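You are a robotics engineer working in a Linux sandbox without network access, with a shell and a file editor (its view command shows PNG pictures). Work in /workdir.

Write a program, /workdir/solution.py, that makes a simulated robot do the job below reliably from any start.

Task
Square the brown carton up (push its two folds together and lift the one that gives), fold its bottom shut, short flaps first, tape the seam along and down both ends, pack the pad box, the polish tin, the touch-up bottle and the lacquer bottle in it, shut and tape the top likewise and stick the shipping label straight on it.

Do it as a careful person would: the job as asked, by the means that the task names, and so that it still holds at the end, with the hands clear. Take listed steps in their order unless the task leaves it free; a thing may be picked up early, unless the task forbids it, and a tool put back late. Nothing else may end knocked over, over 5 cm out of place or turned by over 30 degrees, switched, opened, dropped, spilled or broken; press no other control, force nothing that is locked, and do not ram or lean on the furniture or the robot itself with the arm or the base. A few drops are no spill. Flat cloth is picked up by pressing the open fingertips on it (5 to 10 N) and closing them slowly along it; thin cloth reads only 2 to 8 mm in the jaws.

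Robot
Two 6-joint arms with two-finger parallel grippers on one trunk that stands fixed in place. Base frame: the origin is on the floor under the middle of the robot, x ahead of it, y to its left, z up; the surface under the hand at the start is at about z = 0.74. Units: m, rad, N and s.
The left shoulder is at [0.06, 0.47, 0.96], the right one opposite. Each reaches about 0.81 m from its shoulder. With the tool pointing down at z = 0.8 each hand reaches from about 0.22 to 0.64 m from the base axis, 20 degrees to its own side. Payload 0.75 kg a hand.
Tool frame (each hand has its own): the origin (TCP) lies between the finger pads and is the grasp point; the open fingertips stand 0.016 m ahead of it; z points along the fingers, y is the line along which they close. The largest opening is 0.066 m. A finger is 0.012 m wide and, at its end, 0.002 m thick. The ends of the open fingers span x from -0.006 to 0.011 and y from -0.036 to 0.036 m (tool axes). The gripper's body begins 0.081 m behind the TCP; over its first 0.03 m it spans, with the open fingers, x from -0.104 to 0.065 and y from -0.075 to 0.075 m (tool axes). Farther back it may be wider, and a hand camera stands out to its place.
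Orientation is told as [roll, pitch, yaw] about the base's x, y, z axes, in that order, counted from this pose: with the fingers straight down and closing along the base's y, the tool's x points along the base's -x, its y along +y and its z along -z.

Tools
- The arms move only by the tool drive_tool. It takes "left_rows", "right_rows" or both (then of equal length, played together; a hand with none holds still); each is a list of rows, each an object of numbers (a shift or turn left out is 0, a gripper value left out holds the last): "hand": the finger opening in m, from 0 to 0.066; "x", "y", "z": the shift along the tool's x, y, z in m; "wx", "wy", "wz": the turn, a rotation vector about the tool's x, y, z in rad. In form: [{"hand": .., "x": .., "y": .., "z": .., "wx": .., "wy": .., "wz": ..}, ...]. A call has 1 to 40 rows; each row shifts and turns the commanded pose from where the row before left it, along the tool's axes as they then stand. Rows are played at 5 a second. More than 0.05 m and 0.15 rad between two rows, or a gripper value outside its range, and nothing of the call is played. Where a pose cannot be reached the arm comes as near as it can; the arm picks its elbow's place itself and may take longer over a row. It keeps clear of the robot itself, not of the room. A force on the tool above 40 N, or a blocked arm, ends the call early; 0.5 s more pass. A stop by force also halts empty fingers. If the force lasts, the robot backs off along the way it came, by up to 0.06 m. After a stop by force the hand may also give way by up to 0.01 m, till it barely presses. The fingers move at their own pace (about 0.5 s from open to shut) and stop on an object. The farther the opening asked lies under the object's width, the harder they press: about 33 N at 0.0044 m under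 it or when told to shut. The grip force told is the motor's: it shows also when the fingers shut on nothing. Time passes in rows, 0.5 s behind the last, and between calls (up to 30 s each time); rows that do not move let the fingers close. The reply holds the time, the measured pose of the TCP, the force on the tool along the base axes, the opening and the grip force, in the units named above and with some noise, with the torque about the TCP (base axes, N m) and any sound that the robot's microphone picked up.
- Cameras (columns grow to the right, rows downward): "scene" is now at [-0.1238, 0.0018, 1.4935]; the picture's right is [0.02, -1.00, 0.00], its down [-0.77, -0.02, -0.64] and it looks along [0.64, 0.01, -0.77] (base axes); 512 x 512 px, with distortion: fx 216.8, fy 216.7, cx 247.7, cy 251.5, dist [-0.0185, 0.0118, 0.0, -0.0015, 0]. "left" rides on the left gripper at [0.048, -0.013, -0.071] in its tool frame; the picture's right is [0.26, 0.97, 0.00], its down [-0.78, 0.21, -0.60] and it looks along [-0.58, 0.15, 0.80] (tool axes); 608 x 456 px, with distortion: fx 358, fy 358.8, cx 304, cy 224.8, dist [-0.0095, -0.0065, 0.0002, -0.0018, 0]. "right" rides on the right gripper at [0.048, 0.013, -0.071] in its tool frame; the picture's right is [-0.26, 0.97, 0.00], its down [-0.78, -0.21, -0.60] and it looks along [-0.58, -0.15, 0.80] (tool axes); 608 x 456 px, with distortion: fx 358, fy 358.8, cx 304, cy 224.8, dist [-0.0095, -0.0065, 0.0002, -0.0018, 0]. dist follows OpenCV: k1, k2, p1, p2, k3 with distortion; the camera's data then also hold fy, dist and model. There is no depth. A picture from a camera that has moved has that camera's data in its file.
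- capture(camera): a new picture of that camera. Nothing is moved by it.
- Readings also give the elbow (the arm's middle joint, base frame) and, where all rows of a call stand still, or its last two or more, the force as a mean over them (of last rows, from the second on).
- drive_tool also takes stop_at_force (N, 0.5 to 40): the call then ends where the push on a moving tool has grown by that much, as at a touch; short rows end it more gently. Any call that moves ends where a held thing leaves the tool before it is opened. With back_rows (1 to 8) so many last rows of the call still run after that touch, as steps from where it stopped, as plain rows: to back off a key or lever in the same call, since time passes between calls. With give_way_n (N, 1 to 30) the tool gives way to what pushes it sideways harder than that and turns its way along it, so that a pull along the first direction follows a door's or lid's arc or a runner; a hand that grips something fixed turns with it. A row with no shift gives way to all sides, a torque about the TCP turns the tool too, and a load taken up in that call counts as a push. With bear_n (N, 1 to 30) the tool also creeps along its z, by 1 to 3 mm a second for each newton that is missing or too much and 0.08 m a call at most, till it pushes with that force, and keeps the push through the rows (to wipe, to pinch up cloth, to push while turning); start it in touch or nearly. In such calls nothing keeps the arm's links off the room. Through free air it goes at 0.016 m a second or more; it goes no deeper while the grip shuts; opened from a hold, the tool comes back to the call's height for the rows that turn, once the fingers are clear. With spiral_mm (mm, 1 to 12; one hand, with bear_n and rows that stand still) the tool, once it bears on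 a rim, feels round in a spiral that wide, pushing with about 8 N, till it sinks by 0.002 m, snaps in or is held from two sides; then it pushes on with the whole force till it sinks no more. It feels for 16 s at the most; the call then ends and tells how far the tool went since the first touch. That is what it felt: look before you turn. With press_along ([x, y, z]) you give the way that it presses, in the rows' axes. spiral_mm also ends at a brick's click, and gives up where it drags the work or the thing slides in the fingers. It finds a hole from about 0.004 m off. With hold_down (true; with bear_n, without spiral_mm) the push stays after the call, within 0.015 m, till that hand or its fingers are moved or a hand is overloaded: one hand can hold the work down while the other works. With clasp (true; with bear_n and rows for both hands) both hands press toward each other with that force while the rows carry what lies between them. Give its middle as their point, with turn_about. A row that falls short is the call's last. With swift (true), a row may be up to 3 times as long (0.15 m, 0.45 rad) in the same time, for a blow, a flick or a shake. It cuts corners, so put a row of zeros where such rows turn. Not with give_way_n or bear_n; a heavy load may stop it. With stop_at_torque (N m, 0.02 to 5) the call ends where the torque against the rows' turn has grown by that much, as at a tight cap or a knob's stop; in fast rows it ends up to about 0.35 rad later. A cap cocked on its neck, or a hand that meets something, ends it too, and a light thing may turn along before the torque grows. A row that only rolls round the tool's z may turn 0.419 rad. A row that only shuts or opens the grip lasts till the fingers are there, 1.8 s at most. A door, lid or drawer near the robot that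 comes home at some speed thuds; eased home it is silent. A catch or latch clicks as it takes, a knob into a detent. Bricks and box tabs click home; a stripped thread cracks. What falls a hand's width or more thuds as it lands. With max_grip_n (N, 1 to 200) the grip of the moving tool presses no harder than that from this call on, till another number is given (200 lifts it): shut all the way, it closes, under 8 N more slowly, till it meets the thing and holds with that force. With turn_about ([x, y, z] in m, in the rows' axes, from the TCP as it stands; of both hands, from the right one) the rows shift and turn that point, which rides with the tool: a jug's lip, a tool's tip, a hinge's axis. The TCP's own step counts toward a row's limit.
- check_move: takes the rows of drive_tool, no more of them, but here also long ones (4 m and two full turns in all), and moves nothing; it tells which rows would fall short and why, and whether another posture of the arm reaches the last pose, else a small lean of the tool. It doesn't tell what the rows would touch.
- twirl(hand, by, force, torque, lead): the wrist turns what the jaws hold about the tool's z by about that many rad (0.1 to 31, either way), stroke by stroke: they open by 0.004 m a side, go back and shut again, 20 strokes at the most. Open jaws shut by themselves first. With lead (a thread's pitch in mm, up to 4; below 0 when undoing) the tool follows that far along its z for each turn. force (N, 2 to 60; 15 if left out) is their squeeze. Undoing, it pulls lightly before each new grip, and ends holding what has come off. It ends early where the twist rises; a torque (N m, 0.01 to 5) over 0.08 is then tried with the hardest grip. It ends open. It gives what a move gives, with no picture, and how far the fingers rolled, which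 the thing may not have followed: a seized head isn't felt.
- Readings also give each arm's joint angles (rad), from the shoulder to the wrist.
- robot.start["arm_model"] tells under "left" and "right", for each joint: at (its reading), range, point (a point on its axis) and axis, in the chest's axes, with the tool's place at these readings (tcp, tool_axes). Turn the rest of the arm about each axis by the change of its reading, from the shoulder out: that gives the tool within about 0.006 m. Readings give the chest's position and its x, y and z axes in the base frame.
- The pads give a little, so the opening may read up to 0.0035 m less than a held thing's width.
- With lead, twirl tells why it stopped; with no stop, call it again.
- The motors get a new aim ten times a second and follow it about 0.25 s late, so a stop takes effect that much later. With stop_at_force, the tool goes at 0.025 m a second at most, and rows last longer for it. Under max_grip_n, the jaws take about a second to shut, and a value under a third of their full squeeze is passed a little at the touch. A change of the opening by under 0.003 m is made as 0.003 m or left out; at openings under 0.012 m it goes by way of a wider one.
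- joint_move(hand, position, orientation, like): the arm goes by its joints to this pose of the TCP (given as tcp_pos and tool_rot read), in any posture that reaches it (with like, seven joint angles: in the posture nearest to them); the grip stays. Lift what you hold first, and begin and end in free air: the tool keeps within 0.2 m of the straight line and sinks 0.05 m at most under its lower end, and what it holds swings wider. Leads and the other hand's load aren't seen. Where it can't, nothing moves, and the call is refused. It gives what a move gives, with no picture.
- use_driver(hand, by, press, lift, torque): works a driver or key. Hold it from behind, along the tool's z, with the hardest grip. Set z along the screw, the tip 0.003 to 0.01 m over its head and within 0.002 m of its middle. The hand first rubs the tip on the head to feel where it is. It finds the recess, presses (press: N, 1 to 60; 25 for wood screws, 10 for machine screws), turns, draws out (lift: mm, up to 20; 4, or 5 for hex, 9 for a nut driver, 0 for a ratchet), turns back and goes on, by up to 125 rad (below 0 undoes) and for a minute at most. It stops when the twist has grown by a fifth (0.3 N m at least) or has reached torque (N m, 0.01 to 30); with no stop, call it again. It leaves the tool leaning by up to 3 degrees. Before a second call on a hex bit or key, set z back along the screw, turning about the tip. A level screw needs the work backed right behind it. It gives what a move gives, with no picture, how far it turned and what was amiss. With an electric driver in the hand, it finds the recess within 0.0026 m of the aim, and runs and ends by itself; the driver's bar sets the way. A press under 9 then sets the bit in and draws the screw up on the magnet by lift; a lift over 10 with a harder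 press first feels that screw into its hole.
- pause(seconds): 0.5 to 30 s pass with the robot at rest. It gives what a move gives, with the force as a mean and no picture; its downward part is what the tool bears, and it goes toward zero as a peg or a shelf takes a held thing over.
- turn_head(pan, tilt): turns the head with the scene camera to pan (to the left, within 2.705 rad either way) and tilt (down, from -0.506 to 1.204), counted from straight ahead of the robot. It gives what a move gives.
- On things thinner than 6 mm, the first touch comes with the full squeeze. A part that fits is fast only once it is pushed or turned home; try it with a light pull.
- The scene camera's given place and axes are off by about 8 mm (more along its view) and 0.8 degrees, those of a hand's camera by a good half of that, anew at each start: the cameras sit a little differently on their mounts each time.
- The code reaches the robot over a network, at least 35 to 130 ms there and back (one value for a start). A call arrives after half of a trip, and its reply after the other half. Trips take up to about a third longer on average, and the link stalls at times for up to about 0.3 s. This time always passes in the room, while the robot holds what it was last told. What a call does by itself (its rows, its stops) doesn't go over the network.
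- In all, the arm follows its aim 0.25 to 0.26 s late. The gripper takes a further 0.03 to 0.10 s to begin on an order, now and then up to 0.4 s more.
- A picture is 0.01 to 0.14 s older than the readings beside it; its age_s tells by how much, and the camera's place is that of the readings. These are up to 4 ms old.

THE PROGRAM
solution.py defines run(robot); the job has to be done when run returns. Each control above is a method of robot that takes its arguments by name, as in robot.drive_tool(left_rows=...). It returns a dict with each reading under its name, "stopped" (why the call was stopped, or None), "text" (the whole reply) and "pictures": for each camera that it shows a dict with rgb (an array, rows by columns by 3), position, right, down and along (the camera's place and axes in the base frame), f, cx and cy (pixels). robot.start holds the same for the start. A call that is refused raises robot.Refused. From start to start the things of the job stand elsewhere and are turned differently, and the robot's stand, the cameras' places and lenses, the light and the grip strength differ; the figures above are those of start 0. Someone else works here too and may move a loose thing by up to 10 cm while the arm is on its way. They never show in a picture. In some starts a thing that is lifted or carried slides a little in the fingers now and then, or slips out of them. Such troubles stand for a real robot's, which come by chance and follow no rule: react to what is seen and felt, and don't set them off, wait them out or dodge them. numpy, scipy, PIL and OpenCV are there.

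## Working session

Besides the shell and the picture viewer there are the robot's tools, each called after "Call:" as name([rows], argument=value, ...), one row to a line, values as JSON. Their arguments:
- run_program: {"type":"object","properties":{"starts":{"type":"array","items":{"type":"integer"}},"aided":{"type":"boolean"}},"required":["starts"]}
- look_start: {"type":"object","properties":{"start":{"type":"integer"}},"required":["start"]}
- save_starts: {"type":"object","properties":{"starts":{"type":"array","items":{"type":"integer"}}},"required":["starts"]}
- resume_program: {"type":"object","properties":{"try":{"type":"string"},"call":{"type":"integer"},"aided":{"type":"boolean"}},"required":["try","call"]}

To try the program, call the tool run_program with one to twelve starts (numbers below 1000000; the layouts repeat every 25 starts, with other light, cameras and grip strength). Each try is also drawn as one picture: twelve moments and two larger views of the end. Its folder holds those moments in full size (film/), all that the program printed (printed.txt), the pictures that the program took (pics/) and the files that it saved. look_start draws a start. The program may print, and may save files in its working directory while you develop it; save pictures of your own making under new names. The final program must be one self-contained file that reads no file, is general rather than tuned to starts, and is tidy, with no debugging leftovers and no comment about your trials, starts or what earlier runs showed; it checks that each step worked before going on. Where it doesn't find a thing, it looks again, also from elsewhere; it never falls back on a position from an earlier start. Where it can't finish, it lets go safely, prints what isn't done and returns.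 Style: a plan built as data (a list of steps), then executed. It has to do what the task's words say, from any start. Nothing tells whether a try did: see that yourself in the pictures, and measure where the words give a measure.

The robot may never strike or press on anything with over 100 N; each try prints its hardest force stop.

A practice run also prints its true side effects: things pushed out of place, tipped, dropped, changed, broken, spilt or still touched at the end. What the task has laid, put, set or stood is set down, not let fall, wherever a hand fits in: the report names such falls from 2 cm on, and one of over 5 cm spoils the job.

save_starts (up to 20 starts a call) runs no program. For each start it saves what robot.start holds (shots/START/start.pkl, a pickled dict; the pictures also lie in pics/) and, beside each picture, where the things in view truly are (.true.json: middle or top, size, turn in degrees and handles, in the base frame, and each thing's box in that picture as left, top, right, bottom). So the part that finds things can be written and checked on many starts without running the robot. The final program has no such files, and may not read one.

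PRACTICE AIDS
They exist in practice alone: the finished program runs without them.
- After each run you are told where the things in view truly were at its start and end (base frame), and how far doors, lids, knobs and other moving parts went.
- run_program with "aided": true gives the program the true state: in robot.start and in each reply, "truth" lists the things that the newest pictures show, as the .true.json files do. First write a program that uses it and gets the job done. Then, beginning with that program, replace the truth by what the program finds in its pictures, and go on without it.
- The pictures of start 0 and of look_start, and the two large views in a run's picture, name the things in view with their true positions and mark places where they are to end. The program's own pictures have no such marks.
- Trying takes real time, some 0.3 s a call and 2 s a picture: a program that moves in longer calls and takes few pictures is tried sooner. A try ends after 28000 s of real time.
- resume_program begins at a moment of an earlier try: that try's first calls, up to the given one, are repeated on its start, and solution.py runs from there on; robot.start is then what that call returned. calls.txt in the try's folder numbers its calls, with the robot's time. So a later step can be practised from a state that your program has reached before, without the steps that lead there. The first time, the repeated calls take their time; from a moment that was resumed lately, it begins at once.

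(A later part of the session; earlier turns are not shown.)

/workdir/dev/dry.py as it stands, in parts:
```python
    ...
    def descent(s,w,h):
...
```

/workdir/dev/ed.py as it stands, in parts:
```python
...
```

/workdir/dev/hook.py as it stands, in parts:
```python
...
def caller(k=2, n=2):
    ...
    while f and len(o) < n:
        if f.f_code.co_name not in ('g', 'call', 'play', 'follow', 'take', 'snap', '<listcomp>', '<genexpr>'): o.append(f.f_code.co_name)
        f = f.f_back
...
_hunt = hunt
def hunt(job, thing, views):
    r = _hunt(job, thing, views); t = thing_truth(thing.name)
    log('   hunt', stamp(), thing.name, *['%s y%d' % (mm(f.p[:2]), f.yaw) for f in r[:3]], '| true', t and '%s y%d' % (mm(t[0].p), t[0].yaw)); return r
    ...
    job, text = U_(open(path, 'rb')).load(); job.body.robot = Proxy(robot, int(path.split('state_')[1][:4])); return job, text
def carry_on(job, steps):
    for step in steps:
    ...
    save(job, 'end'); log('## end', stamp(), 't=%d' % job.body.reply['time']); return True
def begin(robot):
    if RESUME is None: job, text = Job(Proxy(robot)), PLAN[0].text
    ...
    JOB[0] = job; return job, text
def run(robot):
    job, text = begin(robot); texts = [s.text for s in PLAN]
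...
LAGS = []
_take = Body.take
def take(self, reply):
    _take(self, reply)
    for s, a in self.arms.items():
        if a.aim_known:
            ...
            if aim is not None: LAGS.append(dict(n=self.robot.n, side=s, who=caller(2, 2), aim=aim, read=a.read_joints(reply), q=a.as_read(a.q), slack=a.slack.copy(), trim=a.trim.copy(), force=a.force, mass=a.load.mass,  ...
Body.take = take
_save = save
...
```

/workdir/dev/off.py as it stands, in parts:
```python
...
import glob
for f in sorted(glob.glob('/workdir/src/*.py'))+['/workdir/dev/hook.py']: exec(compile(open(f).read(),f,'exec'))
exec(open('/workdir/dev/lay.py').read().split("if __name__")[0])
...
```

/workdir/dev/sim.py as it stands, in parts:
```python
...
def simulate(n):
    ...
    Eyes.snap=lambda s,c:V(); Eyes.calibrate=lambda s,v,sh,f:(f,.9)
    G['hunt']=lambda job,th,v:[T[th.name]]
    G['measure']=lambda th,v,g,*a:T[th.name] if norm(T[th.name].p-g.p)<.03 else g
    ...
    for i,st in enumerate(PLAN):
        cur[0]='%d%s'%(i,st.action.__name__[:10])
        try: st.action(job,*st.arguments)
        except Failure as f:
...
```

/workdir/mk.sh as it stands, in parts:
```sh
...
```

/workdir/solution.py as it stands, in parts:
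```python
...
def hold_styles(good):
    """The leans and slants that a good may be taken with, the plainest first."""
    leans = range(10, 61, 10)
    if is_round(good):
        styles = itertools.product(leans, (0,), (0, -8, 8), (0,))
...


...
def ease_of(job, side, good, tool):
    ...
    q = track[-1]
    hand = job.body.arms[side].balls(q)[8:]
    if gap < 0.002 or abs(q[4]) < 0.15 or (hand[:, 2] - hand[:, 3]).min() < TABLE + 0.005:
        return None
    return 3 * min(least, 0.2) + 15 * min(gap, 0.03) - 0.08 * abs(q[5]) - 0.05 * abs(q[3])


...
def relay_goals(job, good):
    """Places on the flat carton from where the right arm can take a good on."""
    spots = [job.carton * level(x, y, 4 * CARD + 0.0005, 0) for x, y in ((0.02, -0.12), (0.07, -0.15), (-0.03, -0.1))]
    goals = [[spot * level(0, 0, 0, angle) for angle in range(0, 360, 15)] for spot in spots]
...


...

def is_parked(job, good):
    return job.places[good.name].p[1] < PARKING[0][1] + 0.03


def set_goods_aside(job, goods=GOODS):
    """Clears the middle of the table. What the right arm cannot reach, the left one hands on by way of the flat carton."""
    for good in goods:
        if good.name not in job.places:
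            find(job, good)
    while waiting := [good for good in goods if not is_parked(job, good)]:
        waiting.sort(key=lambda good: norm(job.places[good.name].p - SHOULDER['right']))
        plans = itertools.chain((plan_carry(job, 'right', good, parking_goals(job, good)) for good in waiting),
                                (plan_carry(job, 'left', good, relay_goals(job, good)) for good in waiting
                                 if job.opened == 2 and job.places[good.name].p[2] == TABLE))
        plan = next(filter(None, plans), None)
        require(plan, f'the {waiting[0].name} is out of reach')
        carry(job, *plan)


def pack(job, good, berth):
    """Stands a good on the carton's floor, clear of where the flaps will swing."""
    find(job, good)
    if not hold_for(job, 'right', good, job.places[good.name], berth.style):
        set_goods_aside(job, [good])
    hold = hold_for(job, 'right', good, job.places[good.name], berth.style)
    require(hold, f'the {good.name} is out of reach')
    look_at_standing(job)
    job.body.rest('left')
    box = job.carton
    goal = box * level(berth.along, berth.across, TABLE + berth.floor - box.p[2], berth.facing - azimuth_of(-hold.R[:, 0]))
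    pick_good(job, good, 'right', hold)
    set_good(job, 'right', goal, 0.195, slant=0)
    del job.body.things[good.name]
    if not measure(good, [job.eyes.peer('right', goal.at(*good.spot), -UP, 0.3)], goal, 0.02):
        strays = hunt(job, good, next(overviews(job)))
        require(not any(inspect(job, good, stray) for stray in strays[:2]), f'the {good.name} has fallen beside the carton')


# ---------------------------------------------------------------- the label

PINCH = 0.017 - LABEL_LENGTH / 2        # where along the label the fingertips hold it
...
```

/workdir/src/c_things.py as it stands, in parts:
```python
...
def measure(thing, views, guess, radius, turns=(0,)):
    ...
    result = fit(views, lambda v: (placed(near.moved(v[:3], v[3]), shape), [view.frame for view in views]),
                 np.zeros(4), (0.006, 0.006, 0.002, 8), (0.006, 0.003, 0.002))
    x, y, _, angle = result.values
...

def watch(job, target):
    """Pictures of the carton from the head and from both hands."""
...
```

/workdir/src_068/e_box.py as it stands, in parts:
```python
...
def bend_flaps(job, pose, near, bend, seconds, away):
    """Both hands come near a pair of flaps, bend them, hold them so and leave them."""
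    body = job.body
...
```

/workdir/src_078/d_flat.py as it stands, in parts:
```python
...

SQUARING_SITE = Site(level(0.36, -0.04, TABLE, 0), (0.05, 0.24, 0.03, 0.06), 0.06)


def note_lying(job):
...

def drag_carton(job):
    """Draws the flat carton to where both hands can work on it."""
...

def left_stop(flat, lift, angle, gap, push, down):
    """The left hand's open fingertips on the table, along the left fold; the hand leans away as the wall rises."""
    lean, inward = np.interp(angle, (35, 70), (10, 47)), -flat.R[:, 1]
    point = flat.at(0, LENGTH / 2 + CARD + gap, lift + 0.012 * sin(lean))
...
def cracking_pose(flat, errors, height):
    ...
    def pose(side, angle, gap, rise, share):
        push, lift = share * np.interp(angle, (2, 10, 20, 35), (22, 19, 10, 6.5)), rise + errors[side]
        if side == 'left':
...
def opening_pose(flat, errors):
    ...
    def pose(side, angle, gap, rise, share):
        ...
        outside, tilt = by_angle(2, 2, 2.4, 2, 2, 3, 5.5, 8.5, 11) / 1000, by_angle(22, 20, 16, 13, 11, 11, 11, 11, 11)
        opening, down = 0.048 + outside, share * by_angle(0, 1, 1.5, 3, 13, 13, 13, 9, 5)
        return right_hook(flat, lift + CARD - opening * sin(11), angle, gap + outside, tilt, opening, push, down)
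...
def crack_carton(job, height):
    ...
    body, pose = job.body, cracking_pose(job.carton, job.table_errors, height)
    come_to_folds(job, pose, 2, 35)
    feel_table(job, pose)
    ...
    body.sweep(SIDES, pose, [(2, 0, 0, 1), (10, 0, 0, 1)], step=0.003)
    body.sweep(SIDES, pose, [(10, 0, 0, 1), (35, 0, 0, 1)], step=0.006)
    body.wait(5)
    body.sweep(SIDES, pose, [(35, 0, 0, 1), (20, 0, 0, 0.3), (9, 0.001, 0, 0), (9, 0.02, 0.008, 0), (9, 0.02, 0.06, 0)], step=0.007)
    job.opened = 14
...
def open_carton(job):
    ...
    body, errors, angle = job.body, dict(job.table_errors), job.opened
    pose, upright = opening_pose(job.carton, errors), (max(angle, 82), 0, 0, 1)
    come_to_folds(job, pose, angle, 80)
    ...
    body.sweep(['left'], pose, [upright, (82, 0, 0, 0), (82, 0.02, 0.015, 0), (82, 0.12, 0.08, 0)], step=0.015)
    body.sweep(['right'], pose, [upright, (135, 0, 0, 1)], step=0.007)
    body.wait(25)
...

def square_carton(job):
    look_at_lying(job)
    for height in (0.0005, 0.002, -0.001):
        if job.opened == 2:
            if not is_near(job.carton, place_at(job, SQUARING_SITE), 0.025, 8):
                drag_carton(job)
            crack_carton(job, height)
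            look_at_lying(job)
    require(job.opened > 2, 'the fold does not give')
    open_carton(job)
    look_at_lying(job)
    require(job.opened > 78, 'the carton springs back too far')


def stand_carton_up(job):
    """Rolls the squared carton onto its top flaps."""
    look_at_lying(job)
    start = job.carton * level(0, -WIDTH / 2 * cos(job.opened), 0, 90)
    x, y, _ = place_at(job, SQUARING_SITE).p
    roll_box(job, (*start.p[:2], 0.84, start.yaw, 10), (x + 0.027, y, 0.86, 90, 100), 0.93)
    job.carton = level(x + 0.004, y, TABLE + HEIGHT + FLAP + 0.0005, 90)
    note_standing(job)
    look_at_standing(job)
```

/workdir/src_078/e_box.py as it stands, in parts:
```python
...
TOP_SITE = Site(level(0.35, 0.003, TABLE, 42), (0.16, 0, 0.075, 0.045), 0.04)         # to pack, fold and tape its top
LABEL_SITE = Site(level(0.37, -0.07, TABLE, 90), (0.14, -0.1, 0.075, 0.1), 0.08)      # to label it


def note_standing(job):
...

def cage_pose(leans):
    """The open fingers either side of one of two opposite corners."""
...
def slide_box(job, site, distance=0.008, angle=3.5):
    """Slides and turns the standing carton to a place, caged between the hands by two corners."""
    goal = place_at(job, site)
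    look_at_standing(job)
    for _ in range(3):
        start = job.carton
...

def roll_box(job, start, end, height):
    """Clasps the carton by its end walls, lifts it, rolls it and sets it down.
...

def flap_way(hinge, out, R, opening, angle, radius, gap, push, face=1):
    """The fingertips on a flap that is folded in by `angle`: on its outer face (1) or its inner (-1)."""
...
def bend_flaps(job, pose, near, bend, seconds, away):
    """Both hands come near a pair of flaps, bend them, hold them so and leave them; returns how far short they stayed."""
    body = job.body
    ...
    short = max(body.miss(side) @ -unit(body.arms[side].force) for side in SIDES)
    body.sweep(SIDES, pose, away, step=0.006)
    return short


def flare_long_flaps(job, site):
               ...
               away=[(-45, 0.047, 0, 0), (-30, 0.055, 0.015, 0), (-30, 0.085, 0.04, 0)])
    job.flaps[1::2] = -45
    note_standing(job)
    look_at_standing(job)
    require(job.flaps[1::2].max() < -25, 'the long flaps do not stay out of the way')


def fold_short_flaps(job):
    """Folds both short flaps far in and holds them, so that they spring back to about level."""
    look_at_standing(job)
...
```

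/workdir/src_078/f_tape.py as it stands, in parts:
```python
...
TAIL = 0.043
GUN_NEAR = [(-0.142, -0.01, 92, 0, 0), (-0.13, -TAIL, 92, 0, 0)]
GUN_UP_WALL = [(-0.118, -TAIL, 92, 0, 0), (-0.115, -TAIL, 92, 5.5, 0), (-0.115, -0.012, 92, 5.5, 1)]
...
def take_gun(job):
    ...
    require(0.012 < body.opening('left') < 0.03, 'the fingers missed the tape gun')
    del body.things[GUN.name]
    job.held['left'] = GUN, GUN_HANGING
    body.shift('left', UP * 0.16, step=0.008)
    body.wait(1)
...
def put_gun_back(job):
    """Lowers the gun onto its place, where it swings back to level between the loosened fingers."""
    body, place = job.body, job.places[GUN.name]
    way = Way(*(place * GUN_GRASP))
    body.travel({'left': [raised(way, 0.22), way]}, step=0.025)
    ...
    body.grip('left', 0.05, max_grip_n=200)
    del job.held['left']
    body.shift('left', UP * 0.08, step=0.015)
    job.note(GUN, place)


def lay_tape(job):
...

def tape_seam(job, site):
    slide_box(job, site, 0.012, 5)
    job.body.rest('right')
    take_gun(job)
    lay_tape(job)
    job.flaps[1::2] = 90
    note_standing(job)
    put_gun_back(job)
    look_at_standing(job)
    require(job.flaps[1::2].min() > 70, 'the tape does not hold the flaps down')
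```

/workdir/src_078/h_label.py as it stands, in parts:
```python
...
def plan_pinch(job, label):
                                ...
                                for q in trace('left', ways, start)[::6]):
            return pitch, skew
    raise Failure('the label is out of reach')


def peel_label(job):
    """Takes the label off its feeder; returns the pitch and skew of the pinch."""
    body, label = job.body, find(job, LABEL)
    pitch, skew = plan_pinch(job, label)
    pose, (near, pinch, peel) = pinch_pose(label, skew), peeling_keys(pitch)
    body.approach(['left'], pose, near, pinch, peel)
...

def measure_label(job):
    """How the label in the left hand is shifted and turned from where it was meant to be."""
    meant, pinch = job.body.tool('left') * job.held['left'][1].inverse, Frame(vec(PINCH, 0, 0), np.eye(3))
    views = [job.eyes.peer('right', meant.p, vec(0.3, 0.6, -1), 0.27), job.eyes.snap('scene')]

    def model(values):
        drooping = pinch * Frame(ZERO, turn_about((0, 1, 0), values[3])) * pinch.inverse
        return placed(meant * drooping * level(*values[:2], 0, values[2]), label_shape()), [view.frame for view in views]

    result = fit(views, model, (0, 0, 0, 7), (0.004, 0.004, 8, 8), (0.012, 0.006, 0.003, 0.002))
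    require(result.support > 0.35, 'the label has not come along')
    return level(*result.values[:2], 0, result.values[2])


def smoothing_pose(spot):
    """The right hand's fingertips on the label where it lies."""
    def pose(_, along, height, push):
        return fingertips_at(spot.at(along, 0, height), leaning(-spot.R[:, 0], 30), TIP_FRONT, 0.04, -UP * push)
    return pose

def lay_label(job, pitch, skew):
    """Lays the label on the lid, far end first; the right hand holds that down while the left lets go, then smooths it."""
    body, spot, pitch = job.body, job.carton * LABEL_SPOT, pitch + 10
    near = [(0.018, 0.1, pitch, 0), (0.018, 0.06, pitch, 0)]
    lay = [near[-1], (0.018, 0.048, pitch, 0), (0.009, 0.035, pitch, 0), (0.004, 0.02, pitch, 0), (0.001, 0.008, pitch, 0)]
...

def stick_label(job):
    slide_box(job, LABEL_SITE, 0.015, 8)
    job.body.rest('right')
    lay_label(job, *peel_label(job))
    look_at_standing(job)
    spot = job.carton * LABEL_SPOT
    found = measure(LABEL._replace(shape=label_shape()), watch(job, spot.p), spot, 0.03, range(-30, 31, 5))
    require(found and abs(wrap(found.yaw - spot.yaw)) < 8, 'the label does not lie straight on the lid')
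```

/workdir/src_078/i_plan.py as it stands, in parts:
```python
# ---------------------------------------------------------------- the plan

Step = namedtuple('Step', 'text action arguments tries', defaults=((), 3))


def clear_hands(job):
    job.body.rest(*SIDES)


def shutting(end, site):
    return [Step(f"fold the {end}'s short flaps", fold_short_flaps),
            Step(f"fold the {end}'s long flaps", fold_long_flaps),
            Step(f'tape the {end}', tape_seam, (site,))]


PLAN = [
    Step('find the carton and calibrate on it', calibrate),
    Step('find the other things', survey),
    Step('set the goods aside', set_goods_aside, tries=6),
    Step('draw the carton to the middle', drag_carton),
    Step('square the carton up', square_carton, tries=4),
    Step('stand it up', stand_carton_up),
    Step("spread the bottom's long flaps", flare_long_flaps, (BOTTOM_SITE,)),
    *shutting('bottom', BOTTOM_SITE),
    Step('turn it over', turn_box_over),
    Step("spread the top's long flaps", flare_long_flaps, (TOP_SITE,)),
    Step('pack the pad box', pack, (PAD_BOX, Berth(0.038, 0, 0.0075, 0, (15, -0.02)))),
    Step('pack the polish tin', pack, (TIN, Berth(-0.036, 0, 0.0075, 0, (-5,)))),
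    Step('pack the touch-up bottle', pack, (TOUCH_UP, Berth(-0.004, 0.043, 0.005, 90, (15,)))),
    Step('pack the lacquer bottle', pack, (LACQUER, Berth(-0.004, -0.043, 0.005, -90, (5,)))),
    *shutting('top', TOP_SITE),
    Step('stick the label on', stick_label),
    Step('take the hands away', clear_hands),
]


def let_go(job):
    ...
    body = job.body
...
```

```bash
cd /workdir && python - <<'E'
exec(open('dev/ed.py').read())
T,D,E_,F,G,H,I=('src/%s.py'%n for n in 'c_things d_flat e_box f_tape g_goods h_label i_plan'.split())
sub(T,"np.zeros(4), (0.006, 0.006, 0.002, 8), (0.006, 0.003, 0.002))","np.zeros(4), (0.006, 0.006, 0.002, 0.01 if is_round(thing) and guess.is_upright else 8), (0.006, 0.003, 0.002))")
# ---- flat
between(D,'def drag_carton(job):','def left_stop(','''def drag_carton(job, distance, angle):
    """Draws the lying carton, pressed flat, to where both hands can work on it."""
    goal = place_at(job, SQUARING_SITE)
    for _ in range(3):
        if is_near(job.carton, goal, distance, angle):
            return
        here, there = (vec(*frame.p[:2], frame.yaw) for frame in (job.carton, goal))
        there[:2] += unit((there - here)[:2]) * 0.008       # the hands lag
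        high = 0.04 + WIDTH * sin(job.opened)
        keys = [(*here, high, 0), (*here, 0.01, 0), (*here, 0, 0), (*here, 0, 7),
                (*there, 0, 7), (*there, 0, 0), (*there, 0.01, 0), (*there, high, 0)]
        pose = drag_pose(job.carton)
        approach_carton(job, pose, keys)
        job.body.sweep(SIDES, pose, keys)
        job.carton = goal
        note_lying(job)
        look_at_lying(job)
    require(is_near(job.carton, goal, 2 * distance, 2 * angle), 'the carton does not come along')


''')
sub(D,"np.interp(angle, (35, 70), (10, 47))","np.interp(angle, (35, 70, 91), (10, 45, 53))")
sub(D,"(2, 10, 20, 35), (22, 19, 10, 6.5)","(2, 10, 20, 35), (22, 22, 16, 11)")
sub(D,"by_angle(0, 1, 1.5, 3, 13, 13, 13, 9, 5)","by_angle(0, 1, 1.5, 3, 13, 16, 15, 9, 5)")
sub(D,'''    come_to_folds(job, pose, 2, 35)''','''    come_to_folds(job, pose, 2, 32)''')
sub(D,"[(10, 0, 0, 1), (35, 0, 0, 1)]","[(10, 0, 0, 1), (32, 0, 0, 1)]")
sub(D,"[(35, 0, 0, 1), (20, 0, 0, 0.3)","[(32, 0, 0, 1), (20, 0, 0, 0.3)")
between(D,"    pose, upright = opening_pose(","    body.sweep(['right'], pose, [upright, (135",'''    pose, upright = opening_pose(job.carton, errors), (91, 0, 0, 1)
    come_to_folds(job, pose, angle, 91)
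    push_folds(body, pose, angle)
    body.sweep(SIDES, pose, [(angle, 0, 0, 1), upright], step=0.006)
    errors['right'] += np.clip(body.miss('right')[2], -0.004, 0.004)        # so that it bears as hard as it is meant to
    body.sweep(['right'], pose, [upright, upright])
    body.wait(3)
    body.sweep(['left'], pose, [upright, (91, 0, 0, 0), (91, 0.02, 0.015, 0), (91, 0.12, 0.08, 0)], step=0.015)
''')
between(D,'def square_carton(job):',None,'''def square_carton(job):
    if job.opened < 60:
        drag_carton(job, *((0.028, 9) if job.attempt else (0.014, 5)))
    if job.opened == 2:
        crack_carton(job, CRACKING_HEIGHTS[job.attempt % len(CRACKING_HEIGHTS)])
        look_at_lying(job)
        require(job.opened > 2, 'the fold does not give')
    open_carton(job)


def is_square(job):
    look(job)
    return job.opened > 78


def stand_carton_up(job):
    """Rolls the squared carton onto its top flaps."""
    start = job.carton * level(0, -WIDTH / 2 * cos(job.opened), 0, 90)
    x, y, _ = place_at(job, SQUARING_SITE).p
    end = x + 0.027, y, 0.86, 90, 100
    roll_box(job, (*start.p[:2], 0.84, start.yaw, 10), end, 0.93)
    job.carton, job.stands = level(x + 0.004, y, TABLE + HEIGHT + FLAP + 0.0005, 90), True
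    set_box_down(job, end, 0.93)


def is_standing(job):
    look(job)
    return job.stands


''')
sub(D,"0.06), 0.06)\n","0.06), 0.06)\nCRACKING_HEIGHTS = -0.0012, -0.0025, 0.0003       # of the right fingertip over the fold's hinge, to be tried in turn\n")
# ---- box
sub(E_,'''def cage_pose(leans):''','''def look(job):
    (look_at_standing if job.stands else look_at_lying)(job)


def cage_pose(leans):''')
sub(E_,'''    goal = place_at(job, site)
    look_at_standing(job)
''','''    goal = place_at(job, site)
''')
between(E_,'def roll_box(','def flap_way(','''def clasping_keys(place, height):
    """From beside the carton till it hangs between the hands; `place` is the point between them, its yaw and their roll."""
    x, y, z, yaw, roll = place
    return [(x, y, z + 0.03, yaw, roll, 0.035, 0), (*place, 0.013, 0), (*place, 0.004, 0), (*place, 0, 0),
            (*place, 0, CLASP / 2), (*place, 0, CLASP), (x, y, height, yaw, roll, 0, CLASP)]


def roll_box(job, start, end, height):
    """Clasps the carton by its end walls, lifts it and rolls it over."""
    lift, lower = clasping_keys(start, height), clasping_keys(end, height)[::-1]
    approach_carton(job, clasp_way, lift, lower)
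    job.body.sweep(SIDES, clasp_way, lift)
    job.body.sweep(SIDES, clasp_way, [lift[-1], lower[0]], step=0.011)


def set_box_down(job, end, height):
    note_standing(job)
    job.body.sweep(SIDES, clasp_way, clasping_keys(end, height)[::-1], step=0.007)


def turn_box_over(job):
    """Rolls the carton from its top flaps onto its taped bottom."""
    slide_box(job, TURNING_SITE, 0.015, 6)
    x, y, _ = place_at(job, TURNING_SITE).p
    end = x, y, 0.8115, 90, 0
    roll_box(job, (*job.carton.p[:2], 0.843, job.carton.yaw, 180), end, 0.882)
    job.carton = level(x, y, TABLE + HEIGHT + 0.0015, 90)
    job.opened, job.flaps, job.lower = 180 - job.opened, vec(0, 0, 0, 0), 90
    set_box_down(job, end, 0.882)


def is_turned(job):
    look(job)
    return job.lower == 90


''')
sub(E_,"# to label it\n","# to label it\nCLASP = 5                                                                             # the force that it is lifted with\n")
sub(E_,'''    """Both hands come near a pair of flaps, bend them, hold them so and leave them; returns how far short they stayed."""''','''    """Both hands come near a pair of flaps, bend them, hold them so and leave them."""''')
sub(E_,'''    body.sweep(SIDES, pose, away, step=0.006)
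    return short
''','''    body.sweep(SIDES, pose, away, step=0.006)
    require(short < 0.012, 'the flaps resist')
''')
sub(E_,'''    job.flaps[1::2] = -45
    note_standing(job)
    look_at_standing(job)
    require(job.flaps[1::2].max() < -25, 'the long flaps do not stay out of the way')
''','''    job.flaps[1::2] = -45
    note_standing(job)


def are_long_flaps_out(job):
    look(job)
    return job.flaps[1::2].max() < -25
''')
between(E_,'def fold_short_flaps(job):',None,'''def fold_short_flaps(job, site):
    """Folds both short flaps far in and holds them, so that they spring back to about level."""
    slide_box(job, site, 0.015, 6)
    bend_flaps(job, short_flap_pose(job.carton), near=[(0, 0.09, 0.02, 0, 1), (0, 0.06, 0.008, 0, 1)],
               bend=[(5, 0.06, 0, 0, 1), (45, 0.058, 0, 2, 1), (75, 0.053, 0, 2.5, 0), (90, 0.05, 0, 3, 0), (149, 0.047, 0, 6, 0)],
               seconds=30, away=[(120, 0.047, 0.002, 1, 0), (80, 0.047, 0.004, 0, 0), (60, 0.047, 0.02, 0, 0), (0, 0.07, 0.03, 0, 0)])
    job.flaps[::2] = 90


def are_short_flaps_down(job):
    look(job)
    return job.flaps[::2].min() > 65


def fold_long_flaps(job, site):
    """Folds both long flaps down; they spring back half way.

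    While they lean outward, upright fingers push their edges: a push on their faces would lift the carton.
    """
    slide_box(job, site, 0.015, 6)
    start = job.flaps[1::2].min()
    near = ([(start, 0.095, 0.02, 0), (start - 15, 0.075, 0.01, 0), (start + 10, 0.045, 0, 2)] if start < 0
            else [(start, 0.06, 0.04, 0), (start, 0.045, 0.012, 0), (start, 0.045, 0, 0)])
    bend = [key for key in ((-35, 0.045, 0, 2), (0, 0.043, 0, 5), (30, 0.045, 0, 7), (90, 0.045, 0, 7)) if key[0] > near[2][0]]
    bend_flaps(job, long_flap_pose(job.carton), near[:2], near[2:] + bend, seconds=8,
               away=[(45, 0.045, 0, 0), (30, 0.045, 0, 0), (30, 0.06, 0.03, 0)])
    job.flaps[1::2] = 50


def are_long_flaps_down(job):
    look(job)
    return job.flaps[1::2].min() > 35


''')
# ---- tape
sub(F,"GUN_NEAR = [(-0.142, -0.01, 92, 0, 0),","GUN_NEAR = [(-0.138, -0.03, 92, 0, 0),")
sub(F,'''    del body.things[GUN.name]
''','''    del body.things[GUN.name]
    job.gun_home = job.gun_home or job.places[GUN.name]
''')
sub(F,"    body, place = job.body, job.places[GUN.name]\n","    body, place = job.body, job.gun_home\n")
sub(F,'''    del job.held['left']
    body.shift('left', UP * 0.08, step=0.015)
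    job.note(GUN, place)
''','''    del job.held['left']
    job.gun_home = None
    job.note(GUN, place)
    body.shift('left', UP * 0.08, step=0.015)
''')
between(F,'def tape_seam(job, site):',None,'''def tape_seam(job, site):
    slide_box(job, site, 0.012, 5)
    job.body.rest('right')
    take_gun(job)
    lay_tape(job)
    job.flaps[1::2] = 90
    note_standing(job)
    put_gun_back(job)


def shows_tape(view, box, spot, normal):
    """Whether a spot of the carton has a deeper colour than the card either side of it."""
    points = box.place([vec(*spot) + (0, across, 0) for across in (-0.012, 0.012, -0.045, 0.045)])
    columns, rows = np.clip(view.project(points), 0, np.subtract(view.size, 1)).astype(int).T
    depths = np.where(view.hidden[rows, columns], math.nan, view.saturation[rows, columns])
    return unit(view.frame.p - points[0]) @ normal > 0.2 and depths[:2].sum() > 1.22 * depths[2:].sum()


def is_taped(job):
    look(job)
    box, seam, eyes = job.carton, job.carton.R[:, 0], job.eyes
    if job.flaps[1::2].min() < 70:
        return False
    spots = [((along, 0, CARD), UP) for along in np.linspace(-0.085, 0.085, 5)]
    spots += [((end * (LENGTH / 2 + CARD), 0, -0.025), end * seam) for end in (-1, 1)]
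    for slant in (0.6, 0.9, 0.4):
        eyes.go({side: eyes.near_stance(side, box.at(-INWARD[side] * 0.07, 0, 0),
                                        INWARD[side] * (seam * slant + (0, 0.4, 0)) - UP, 0.28) for side in SIDES})
        views = [eyes.snap(side) for side in SIDES]
        spots = [spot for spot in spots if not any(shows_tape(view, box, *spot) for view in views)]
        if not spots:
            return True
    return False


def return_gun(job):
    """Needed only where the gun has slipped from the hand."""
    if job.gun_home:
        take_gun(job)
        put_gun_back(job)


def is_gun_back(job):
    return job.gun_home is None


''')
# ---- goods
sub(G,'''    leans = range(10, 61, 10)
''','''    leans = (*range(10, 61, 10), -40, -50)
''')
sub(G,'''    hand = job.body.arms[side].balls(q)[8:]
    if gap < 0.002 or abs(q[4]) < 0.15 or (hand[:, 2] - hand[:, 3]).min() < TABLE + 0.005:
''','''    balls = job.body.arms[side].balls(q, opening_for(good))
    over_table = balls[:, 2] - balls[:, 3] - TABLE
    if gap < 0.002 or abs(q[4]) < STRAIGHT or over_table[[0, 4]].min() < 0.002 or over_table[8:].min() < 0.005:
''')
sub(G,"level(x, y, 4 * CARD + 0.0005, 0)","level(x, y, FLAT_HEIGHT, 0)")
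between(G,'def is_parked(job, good):',None,'''def is_parked(job, good):
    frame = job.places[good.name]
    return good.name in job.sure and frame.is_upright and frame.p[1] < PARKING[0][1] + 0.03


def set_goods_aside(job, goods=GOODS):
    """Clears the middle of the table. What the right arm cannot reach, the left one hands on by way of the flat carton."""
    for good in goods:
        if good.name not in job.sure:
            find(job, good)
    while waiting := [good for good in goods if not is_parked(job, good)]:
        waiting.sort(key=lambda good: norm(job.places[good.name].p - SHOULDER['right']))
        plans = itertools.chain((plan_carry(job, 'right', good, parking_goals(job, good)) for good in waiting),
                                (plan_carry(job, 'left', good, relay_goals(job, good)) for good in waiting if job.opened == 2))
        plan = next(filter(None, plans), None)
        require(plan, f'the {waiting[0].name} is out of reach')
        carry(job, *plan)


def are_goods_aside(job):
    return all(is_parked(job, good) for good in GOODS)


def pack(job, good, berth):
    """Stands a good on the carton's floor, clear of where the flaps will swing."""
    body = job.body
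    if not hold_for(job, 'right', good, find(job, good), berth.style):
        carry(job, *plan_parking(job, good))
    hold = hold_for(job, 'right', good, job.places[good.name], berth.style)
    require(hold, f'the {good.name} is out of reach')
    look(job)
    body.rest('left')
    box = job.carton
    goal = box * level(berth.along, berth.across, TABLE + berth.floor - box.p[2], berth.facing - azimuth_of(-hold.R[:, 0]))
    pick_good(job, good, 'right', hold)
    body.travel({'right': descent('right', Way(*(goal * hold)), 0.197)}, step=0.025)
    confirm_carton(job)
    set_good(job, 'right', goal, 0.195, slant=0)
    del body.things[good.name]


def is_packed(job, good):
    """Looks where the good was set down; failing that, on the table and then all over the carton's floor."""
    floor = job.carton * level(0, 0, TABLE + 0.006 - job.carton.p[2], 0)
    last = job.places[good.name]
    if (np.abs(floor.local(last.p)[:2]) < (LENGTH / 2, WIDTH / 2)).all():
        if measure(good, [job.eyes.peer('right', last.at(*good.spot), -UP, 0.3)], last, 0.02):
            return True
    if locate(job, good):
        return False
    job.body.things.pop(good.name, None)
    for slant in (0, 0.25, -0.25):
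        views = [job.eyes.peer('right', floor.p, floor.R[:, 1] * slant - UP, 0.3)]
        for along in (-0.06, 0, 0.06):
            near = floor * level(along, 0, 0, 0)
            if (measure(good, views, near, 0.055, good.turns)
                    or (good in BOTTLES and measure(good, views, near * TOPPLED, 0.055, range(0, 360, 12)))):
                return True
    return False


''')
sub(G,'''        plans = itertools.chain((plan_carry(job, 'right', good, parking_goals(job, good)) for good in waiting),
                                (plan_carry(job, 'left', good, relay_goals(job, good)) for good in waiting if job.opened == 2))
        plan = next(filter(None, plans), None)
        require(plan, f'the {waiting[0].name} is out of reach')
        carry(job, *plan)
''','''        carry(job, *plan_parking(job, waiting))
''')
sub(G,'''def set_goods_aside(job, goods=GOODS):
    """Clears the middle of the table. What the right arm cannot reach, the left one hands on by way of the flat carton."""
    for good in goods:
''','''def plan_parking(job, goods):
    """The next carry for one of these goods. What the right arm cannot reach, the left one hands on by way of the flat carton."""
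    plans = itertools.chain((plan_carry(job, 'right', good, parking_goals(job, good)) for good in goods),
                            (plan_carry(job, 'left', good, relay_goals(job, good)) for good in goods
                             if job.opened == 2 and not job.is_on_carton(job.places[good.name].p)))
    plan = next(filter(None, plans), None)
    require(plan, f'the {goods[0].name} is out of reach')
    return plan


def set_goods_aside(job):
    """Clears the middle of the table."""
    for good in GOODS:
''')
sub(G,"[good for good in goods if not is_parked(job, good)]","[good for good in GOODS if not is_parked(job, good)]")
sub(G,"plan_parking(job, good))","plan_parking(job, [good]))")
# ---- label
sub(H,'''    """Takes the label off its feeder; returns the pitch and skew of the pinch."""
    body, label = job.body, find(job, LABEL)
    pitch, skew = plan_pinch(job, label)
''','''    """Takes the label off its feeder."""
    body, label = job.body, find(job, LABEL)
    pitch, skew = job.pinch = plan_pinch(job, label)
''')
sub(H,"    return pitch, skew\n\n\ndef measure_label","\n\ndef measure_label")
between(H,'def measure_label(job):','def smoothing_pose','''def measure_label(job):
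    """How the label in the left hand is shifted and turned from where it was meant to be."""
    meant, pinch = job.body.tool('left') * job.held['left'][1].inverse, Frame(vec(PINCH, 0, 0), np.eye(3))

    def model(values):
        drooping = pinch * Frame(ZERO, turn_about((0, 1, 0), values[3])) * pinch.inverse
        return placed(meant * drooping * level(*values[:2], 0, values[2]), label_shape()), [view.frame for view in views]

    for direction in ((0.3, 0.6, -1), (0.6, 0.3, -1), (0, 0.8, -1)):
        views = [job.eyes.peer('right', meant.p, vec(*direction), 0.27), job.eyes.snap('scene')]
        result = fit(views, model, (0, 0, 0, 12), (0.004, 0.004, 8, 10), (0.02, 0.012, 0.006, 0.003, 0.002))
        if result.support > 0.4:
            return level(*result.values[:2], 0, result.values[2])
    forget_held(job, 'left')
    raise Failure('the label has not come along')


''')
sub(H,'''def lay_label(job, pitch, skew):''','''def lay_label(job):''')
sub(H,"    body, spot, pitch = job.body, job.carton * LABEL_SPOT, pitch + 10\n","    body, spot, pitch, skew = job.body, job.carton * LABEL_SPOT, job.pinch[0] + 10, job.pinch[1]\n")
between(H,'def stick_label(job):',None,'''def stick_label(job):
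    if 'left' not in job.held:
        slide_box(job, LABEL_SITE, 0.015, 8)
        job.body.rest('right')
        peel_label(job)
    lay_label(job)


def is_labelled(job):
    look(job)
    if 'left' in job.held:
        return False
    spot = job.carton * LABEL_SPOT
    sightings = (measure(LABEL._replace(shape=label_shape()), watch(job, spot.p), spot, 0.03, range(-30, 31, 5)) for _ in range(2))
    return any(found and abs(wrap(found.yaw - spot.yaw)) < 8 for found in sightings)


def put_label_back(job):
    pose, (near, pinch, peel) = pinch_pose(job.places[LABEL.name], job.pinch[1]), peeling_keys(job.pinch[0])
    job.body.approach(['left'], pose, peel[::-1], near[::-1])
    job.body.sweep(['left'], pose, peel[::-1], step=0.004)
    forget_held(job, 'left')
    job.body.sweep(['left'], pose, pinch[::-1] + near[:1])


''')
sub(T,'''def watch(job, target):''','''def forget_held(job, side):
    """Takes a hand to be empty; what it held may lie anywhere under it."""
    thing, hold = job.held.pop(side)
    job.body.arms[side].load = EMPTY
    if thing in GOODS:
        job.places[thing.name] = job.footing(thing, (job.body.tool(side) * hold.inverse).p)
    if thing is not LABEL:
        job.note(thing, job.places[thing.name])
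    job.sure.discard(thing.name)


def watch(job, target):''')
open(I,'w').write('''# ---------------------------------------------------------------- the plan

# A step's action is tried till its check finds the work done.
Step = namedtuple('Step', 'text action check tries', defaults=(4,))


def shutting(end, site):
    return [Step(f"fold the {end}'s short flaps", partial(fold_short_flaps, site=site), are_short_flaps_down),
            Step(f"fold the {end}'s long flaps", partial(fold_long_flaps, site=site), are_long_flaps_down),
            Step(f'tape the {end}', partial(tape_seam, site=site), is_taped)]


def packing(good, berth):
    return Step(f'pack the {good.name}', partial(pack, good=good, berth=berth), partial(is_packed, good=good))


def clear_hands(job):
    job.body.rest(*SIDES)


def are_hands_clear(job):
    return all(job.body.tool(side).p[2] > TABLE + 0.25 for side in SIDES)


PLAN = [
    Step('find the carton and calibrate on it', calibrate, is_calibrated),
    Step('find the other things', survey, has_surveyed),
    Step('set the goods aside', set_goods_aside, are_goods_aside, tries=8),
    Step('square the carton up', square_carton, is_square, tries=9),
    Step('stand it up', stand_carton_up, is_standing),
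    Step("spread the bottom's long flaps", partial(flare_long_flaps, site=BOTTOM_SITE), are_long_flaps_out),
    *shutting('bottom', BOTTOM_SITE),
    Step('turn it over', turn_box_over, is_turned),
    Step("spread the top's long flaps", partial(flare_long_flaps, site=TOP_SITE), are_long_flaps_out),
    packing(PAD_BOX, Berth(0.038, 0, 0.0075, 0, (15, -0.02))),
    packing(TIN, Berth(-0.036, 0, 0.0075, 0, (-5,))),
    packing(TOUCH_UP, Berth(-0.004, 0.043, 0.005, 90, (15,))),
    packing(LACQUER, Berth(-0.004, -0.043, 0.005, -90, (5,))),
    *shutting('top', TOP_SITE),
    Step('stick the label on', stick_label, is_labelled),
    Step('put the tape gun back', return_gun, is_gun_back),
    Step('take the hands away', clear_hands, are_hands_clear),
]


def let_go(job):
    """Takes both hands off whatever they touch, and puts down a good or the gun."""
    body = job.body
    body.anchor()
    for side in SIDES:
        if side not in job.held:
            if body.opening(side) > 0.008:
                body.grip(side, min(WIDE, body.opening(side) + 0.012), max_grip_n=200)
        elif job.held[side][0] is not LABEL:
            body.grip(side, 0.0)
            if body.opening(side) < 0.008:
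                forget_held(job, side)
    ways = {side: arm.way for side, arm in body.arms.items() if body.room(side, arm.q)[:-1].min() < 0.02}
    if ways:
        body.glide(ways)
        body.glide({side: way._replace(p=way.p + UP * 0.02 - way.R[:, 2] * 0.03) for side, way in ways.items()}, step=0.008)
    for side, (thing, _) in list(job.held.items()):
        if thing is GUN:
            body.rest('right')
            put_gun_back(job)
        elif thing is not LABEL:
            set_good(job, side, job.places[thing.name], 0.06)


def give_up(job):
    if 'left' in job.held and job.held['left'][0] is LABEL:
        put_label_back(job)
    clear_hands(job)


def guarded(job, text, function):
    """The function's result; or None, with the hands made free, where it meets with trouble."""
    try:
        return function(job)
    except Failure as trouble:
        print(f'Trying to {text}: {trouble}.')
    for _ in range(3):
        try:
            let_go(job)
            break
        except Failure as trouble:
            print(f'Letting go: {trouble}.')
    return None


def carry_out(job, step):
    for job.attempt in range(step.tries):
        guarded(job, step.text, step.action)
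        verdicts = (guarded(job, step.text, step.check) for _ in range(3))
        done = next((verdict for verdict in verdicts if verdict is not None), None)
        if done or done is None:
            return done
    return False


def run(robot):
    job = Job(robot)
    for number, step in enumerate(PLAN):
        if not carry_out(job, step):
            guarded(job, 'take the hands away', give_up)
            print('Not done:', '; '.join(later.text for later in PLAN[number:]))
            return
    print('The carton is packed, taped and labelled.')
''')
# ---- dev
K='dev/hook.py'
between(K,'def carry_on(job, steps):','def begin(robot):','''def logged(f, kind):
    def action(job):
        try: r = f(job)
        except Failure as x:
            log('   FAIL', stamp(), str(x)[:110], '@', '>'.join(x.name for x in traceback.extract_tb(sys.exc_info()[2])[1:] if x.name not in ('g', 'require', 'call', 'order', 'play', 'follow'))); raise
        if kind and not r: log('   FAIL check', stamp())
        return r
    return action
def carry_on(job, steps):
    for step in steps:
        save(job, step.text); log('##', step.text, stamp(), 't=%d' % job.body.reply['time'])
        if not carry_out(job, step._replace(action=logged(step.action, 0), check=logged(step.check, 1), tries=min(step.tries, TRIES))):
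            print('Not done:', step.text); return False
        if step.text == UNTIL: break
    save(job, 'end'); log('## end', stamp(), 't=%d' % job.body.reply['time']); return True
''')
between(K,'def begin(robot):','def run(robot):','''def start_number():
    import os, re
    m = re.search(r'start(\\d+)', os.getcwd()); return m and int(m.group(1))
def begin(robot):
    if RESUME is None: job, text = Job(Proxy(robot)), PLAN[0].text
    else:
        r = RESUME
        if isinstance(r, dict):
            st = start_number()
            if st is None:
                pic = next(iter(robot.start['pictures'].values()))
                def same(st):
                    run, call = r[st]; L = open('/workdir/runs/%03d_start%d/log.txt' % (run, st)).read(); c = int(L.split('#%d c' % call)[-1].split()[0])
                    d = pickle.load(open('/workdir/runs/%03d_start%d/cap%03d.pkl' % (run, st, c - 1), 'rb')); return norm(vec(*d['pic']['position']) - pic['position']) + abs(d['pic']['f'] - pic['f'])
                st = min(r, key=same)
            r = r[st][0], st, r[st][1]
        job, text = load(robot, glob.glob('/workdir/runs/%03d_start%d/state_%04d_*.pkl' % r)[0]); log('resumed', r)
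        for k, v in dict(attempt=0, sure=set(job.places), gun_home=None, pinch=None, stands=job.carton is not None and job.carton.p[2] > .8).items():
            if not hasattr(job, k): setattr(job, k, v)
        if text == 'draw the carton to the middle': text = 'square the carton up'
    JOB[0] = job; return job, text
''')
sub(K,'''_take = Body.take
def take(self, reply):
    _take(self, reply)
''','''_order = Body.order
def order(self, *a, **k):
    _order(self, *a, **k); reply = self.reply
''')
sub(K,"Body.take = take","Body.order = order")
sub(K,"'follow', 'take', 'snap'","'follow', 'order', 'snap'")
sub(K,'''def hunt(job, thing, views):
    r = _hunt(job, thing, views)''','''def hunt(job, thing, views, **k):
    r = _hunt(job, thing, views, **k)''')
S='dev/sim.py'
sub(S,"G['hunt']=lambda job,th,v:[T[th.name]]","G['hunt']=lambda job,th,v,**k:[T[th.name]]; G['shows_tape']=lambda *a:True")
sub(S,"cur[0]='%d%s'%(i,st.action.__name__[:10])","cur[0]='%d%s'%(i,getattr(st.action,'func',st.action).__name__[:10])")
sub(S,"try: st.action(job,*st.arguments)","try: st.action(job); require(st.check(job),'check')")
E
./mk.sh && export OMP_NUM_THREADS=1 OPENBLAS_NUM_THREADS=1 && grep -n "class Fake" -A26 dev/off.py | cut -c1-200 | head -40; time python dev/sim.py 0 18 2>&1 | tail
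```

```text
built
5:class Fake:
6-    class Refused(Exception): pass
7-    def __init__(s,start):
8-        s.start=start; s.r={k:v for k,v in start.items() if k!='pictures'}; s.t=0; s.held={}
9-        s.T={h:Arm.read_tool(type('a',(),{'side':h}),start) for h in SIDES}; s.q={h:np.delete(vec(*start[h+'_joint angles']),2) for h in SIDES}
10-    def rep(s):
11-        r=dict(s.r); r['stopped']=None; r['text']=''; r['time']=s.t
12-        for h in SIDES:
13-            r[h+'_tcp_pos']=s.T[h].p.tolist(); r[h+'_tool_rot']=Rotation.from_matrix(s.T[h].R@HAND_DOWN).as_euler('xyz').tolist(); r[h+'_joint angles']=np.insert(s.q[h],2,0).tolist()
14-        return r
15-    def drive_tool(s,left_rows=(),right_rows=(),**k):
16-        for h,rows in (('left',left_rows),('right',right_rows)):
17-            assert len(rows)<=40
18-            for r in rows:
19-                d=vec(*[r.get(a,0) for a in 'xyz']); w=vec(*[r.get('w'+a,0) for a in 'xyz']); assert norm(d)<=.05 and norm(w)<=.15
20-                s.T[h]=s.T[h]*Frame(d,turn(w)); q=joints_near(h,s.T[h],s.q[h])
21-                if q is None: print('FAKE out of reach',h)
22-                else: s.q[h]=q
23-                if 'hand' in r: s.r[h+'_opening']=max(r['hand'],s.held.get(h,0))
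24-        s.t+=max(len(left_rows),len(right_rows))/5+.6; return s.rep()
25-    def joint_move(s,hand,position,orientation,like):
26-        s.T[hand]=Frame(vec(*position),Rotation.from_euler('xyz',orientation).as_matrix()@HAND_DOWN); s.q[hand]=joints_near(hand,s.T[hand],np.delete(like,2)); s.t+=1; return s.rep()
27-    def pause(s,seconds): s.t+=seconds; return s.rep()
28-    def turn_head(s,pan,tilt): return s.rep()
29-    def capture(s,camera): return {'pictures':{camera:None}}
30-def startof(n): return pickle.load(open('/workdir/shots/%d/start.pkl'%n,'rb'))
 0 t=1361 cpu=13 tou:r9 pol:r9 pad:r19 lac:r39 pinch25/0  | 6fold_short/l/arm=3 6fold_short/r/arm=3 15fold_short/l/arm=3 15fold_short/r/arm=3 18stick_labe/l/label=1
18 t=1342 cpu=14 pad:r0 tou:r9 lac:r9 pol:r9 pinch32/-12  | 6fold_short/l/arm=3 6fold_short/r/arm=3 15fold_short/l/arm=3 15fold_short/r/arm=3 18stick_labe/l/label=0
real	0m15.325s
user	0m28.310s
sys	0m0.109s
```

```bash
cd /workdir && python - <<'E'
exec(open('dev/ed.py').read())
G='src/g_goods.py'
between(G,'def is_packed(job, good):',"    for slant in (0, 0.25",'''def is_packed(job, good):
    """Looks where the good was set down; failing that, on the table and then all over the carton's floor."""
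    def is_inside(frame):
        return (np.abs(floor.local(frame.p)[:2]) < (LENGTH / 2, WIDTH / 2)).all()

    floor, last = job.carton * level(0, 0, TABLE + 0.006 - job.carton.p[2], 0), job.places[good.name]
    if is_inside(last) and measure(good, [job.eyes.peer('right', last.at(*good.spot), -UP, 0.3)], last, 0.02):
        return True
    found = locate(job, good)
    if found and not is_inside(found):
        return False
    job.body.things.pop(good.name, None)
''')
E
cat > dev/exp.py <<'E'
RESUME = {0: (78, 361), 22: (78, 475)}
UNTIL = "fold the bottom's short flaps"; TRIES = 1
SPLIT = ['bend_flaps']
EXTRA[0] = lambda: carton_truth() + ' | ' + ' '.join(mm(JOB[0].body.miss(s)) for s in SIDES)
stepwise(5)
E
./mk.sh; export OMP_NUM_THREADS=1 OPENBLAS_NUM_THREADS=1; python dev/sim.py 2>&1 | sed 's/[0-9]*fold_short\/[lr]\/arm=3//g' | cut -c1-200
```

```text
built
 0 t=1361 cpu=13 tou:r9 pol:r9 pad:r19 lac:r39 pinch25/0  |     18stick_labe/l/label=1
 1 t=1365 cpu=13 pol:r9 tou:r9 lac:r9 pad:r50 pinch25/0  |     18stick_labe/l/label=1
 2 t=1345 cpu=13 pol:r9 lac:r9 pad:r19 tou:r29 pinch25/0  |     18stick_labe/l/label=1
 3 t=1461 cpu=14 pol:r29 tou:l19 tou:r19 pad:l12 pad:r29 lac:l39 lac:r19 pinch25/0  |     18stick_labe/l/label=1
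 4 t=1385 cpu=13 pol:r9 lac:r9 tou:r19 pad:l50 pad:r19 pinch25/0  |     18stick_labe/l/label=1
 5 t=1401 cpu=14 lac:r9 pol:r9 pad:r39 tou:l9 tou:r9 pinch25/0  |     18stick_labe/l/label=1
 6 t=1359 cpu=14 pol:r9 tou:r9 lac:r9 pad:r30 pinch25/0  |     18stick_labe/l/label=1
 7 t=1387 cpu=14 pol:r9 tou:r9 pad:r18 lac:l29 lac:r9 pinch25/0  |     18stick_labe/l/label=1
 8 t=1393 cpu=15 pad:r39 tou:r9 pol:r29 lac:l39 lac:r9 pinch25/0  |     18stick_labe/l/label=1
 9 t=1341 cpu=13 pad:r0 lac:r9 pol:r9 tou:r19 pinch25/0  | 3square_car/l/tape g=-2   9turn_box_o/l/tape g=2   18stick_labe/l/label=1
10 t=1408 cpu=14 pad:r7 tou:r9 lac:r9 pol:l19 pol:r9 pinch25/0  | 2set_goods_/l/label=3     18stick_labe/l/label=1
11 t=1327 cpu=12 tou:r9 lac:r9 pol:r19 pad:r30 pinch25/0  | 3square_car/l/tape g=-2   9turn_box_o/l/tape g=2   18stick_labe/l/label=1
12 t=1328 cpu=13 pol:r9 lac:r9 tou:r9 pad:r19 pinch25/0  |     18stick_labe/l/label=1
13 t=1408 cpu=13 pad:r0 pol:r9 lac:r19 tou:l9 tou:r19 pinch25/0  |     18stick_labe/l/label=1
14 t=1340 cpu=13 lac:r9 pad:r0 tou:r9 pol:r9 pinch25/0  | 3square_car/l/tape g=3   9turn_box_o/l/tape g=2   18stick_labe/l/label=1
15 t=1359 cpu=12 lac:r9 pol:r19 pad:r29 tou:r39 pinch25/0  |     18stick_labe/l/label=1
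16 t=1382 cpu=12 pad:r0 tou:r29 lac:r39 pol:l39 pol:r19 pinch25/0  | 2set_goods_/l/label=3     18stick_labe/l/label=1
17 t=1404 cpu=12 pol:r9 tou:r9 lac:r59 pad:l42 pad:r0 pinch25/0  |     18stick_labe/l/label=1
18 t=1342 cpu=14 pad:r0 tou:r9 lac:r9 pol:r9 pinch32/-12  |     18stick_labe/l/label=0
19 t=1382 cpu=12 pol:r9 pad:r19 lac:r19 tou:l9 tou:r9 pinch25/0  |     18stick_labe/l/label=1
20 t=1375 cpu=14 pol:r9 lac:r9 pad:r9 tou:r29 pinch25/0  |     18stick_labe/l/label=1
21 t=1353 cpu=11 pad:r0 pol:r9 tou:r9 lac:r50 pinch25/0  |     18stick_labe/l/label=1
22 t=1343 cpu=12 tou:r9 pad:r0 lac:r19 pol:r29 pinch25/0  | 3square_car/l/tape g=-2   9turn_box_o/l/tape g=2   18stick_labe/l/label=1
23 t=1394 cpu=14 tou:r9 pad:r0 lac:r9 pol:l9 pol:r9 pinch25/0  |     18stick_labe/l/label=1
24 t=1365 cpu=13 pad:r0 tou:r9 lac:r9 pol:l19 pol:r9 pinch25/0  |     18stick_labe/l/label=1
```

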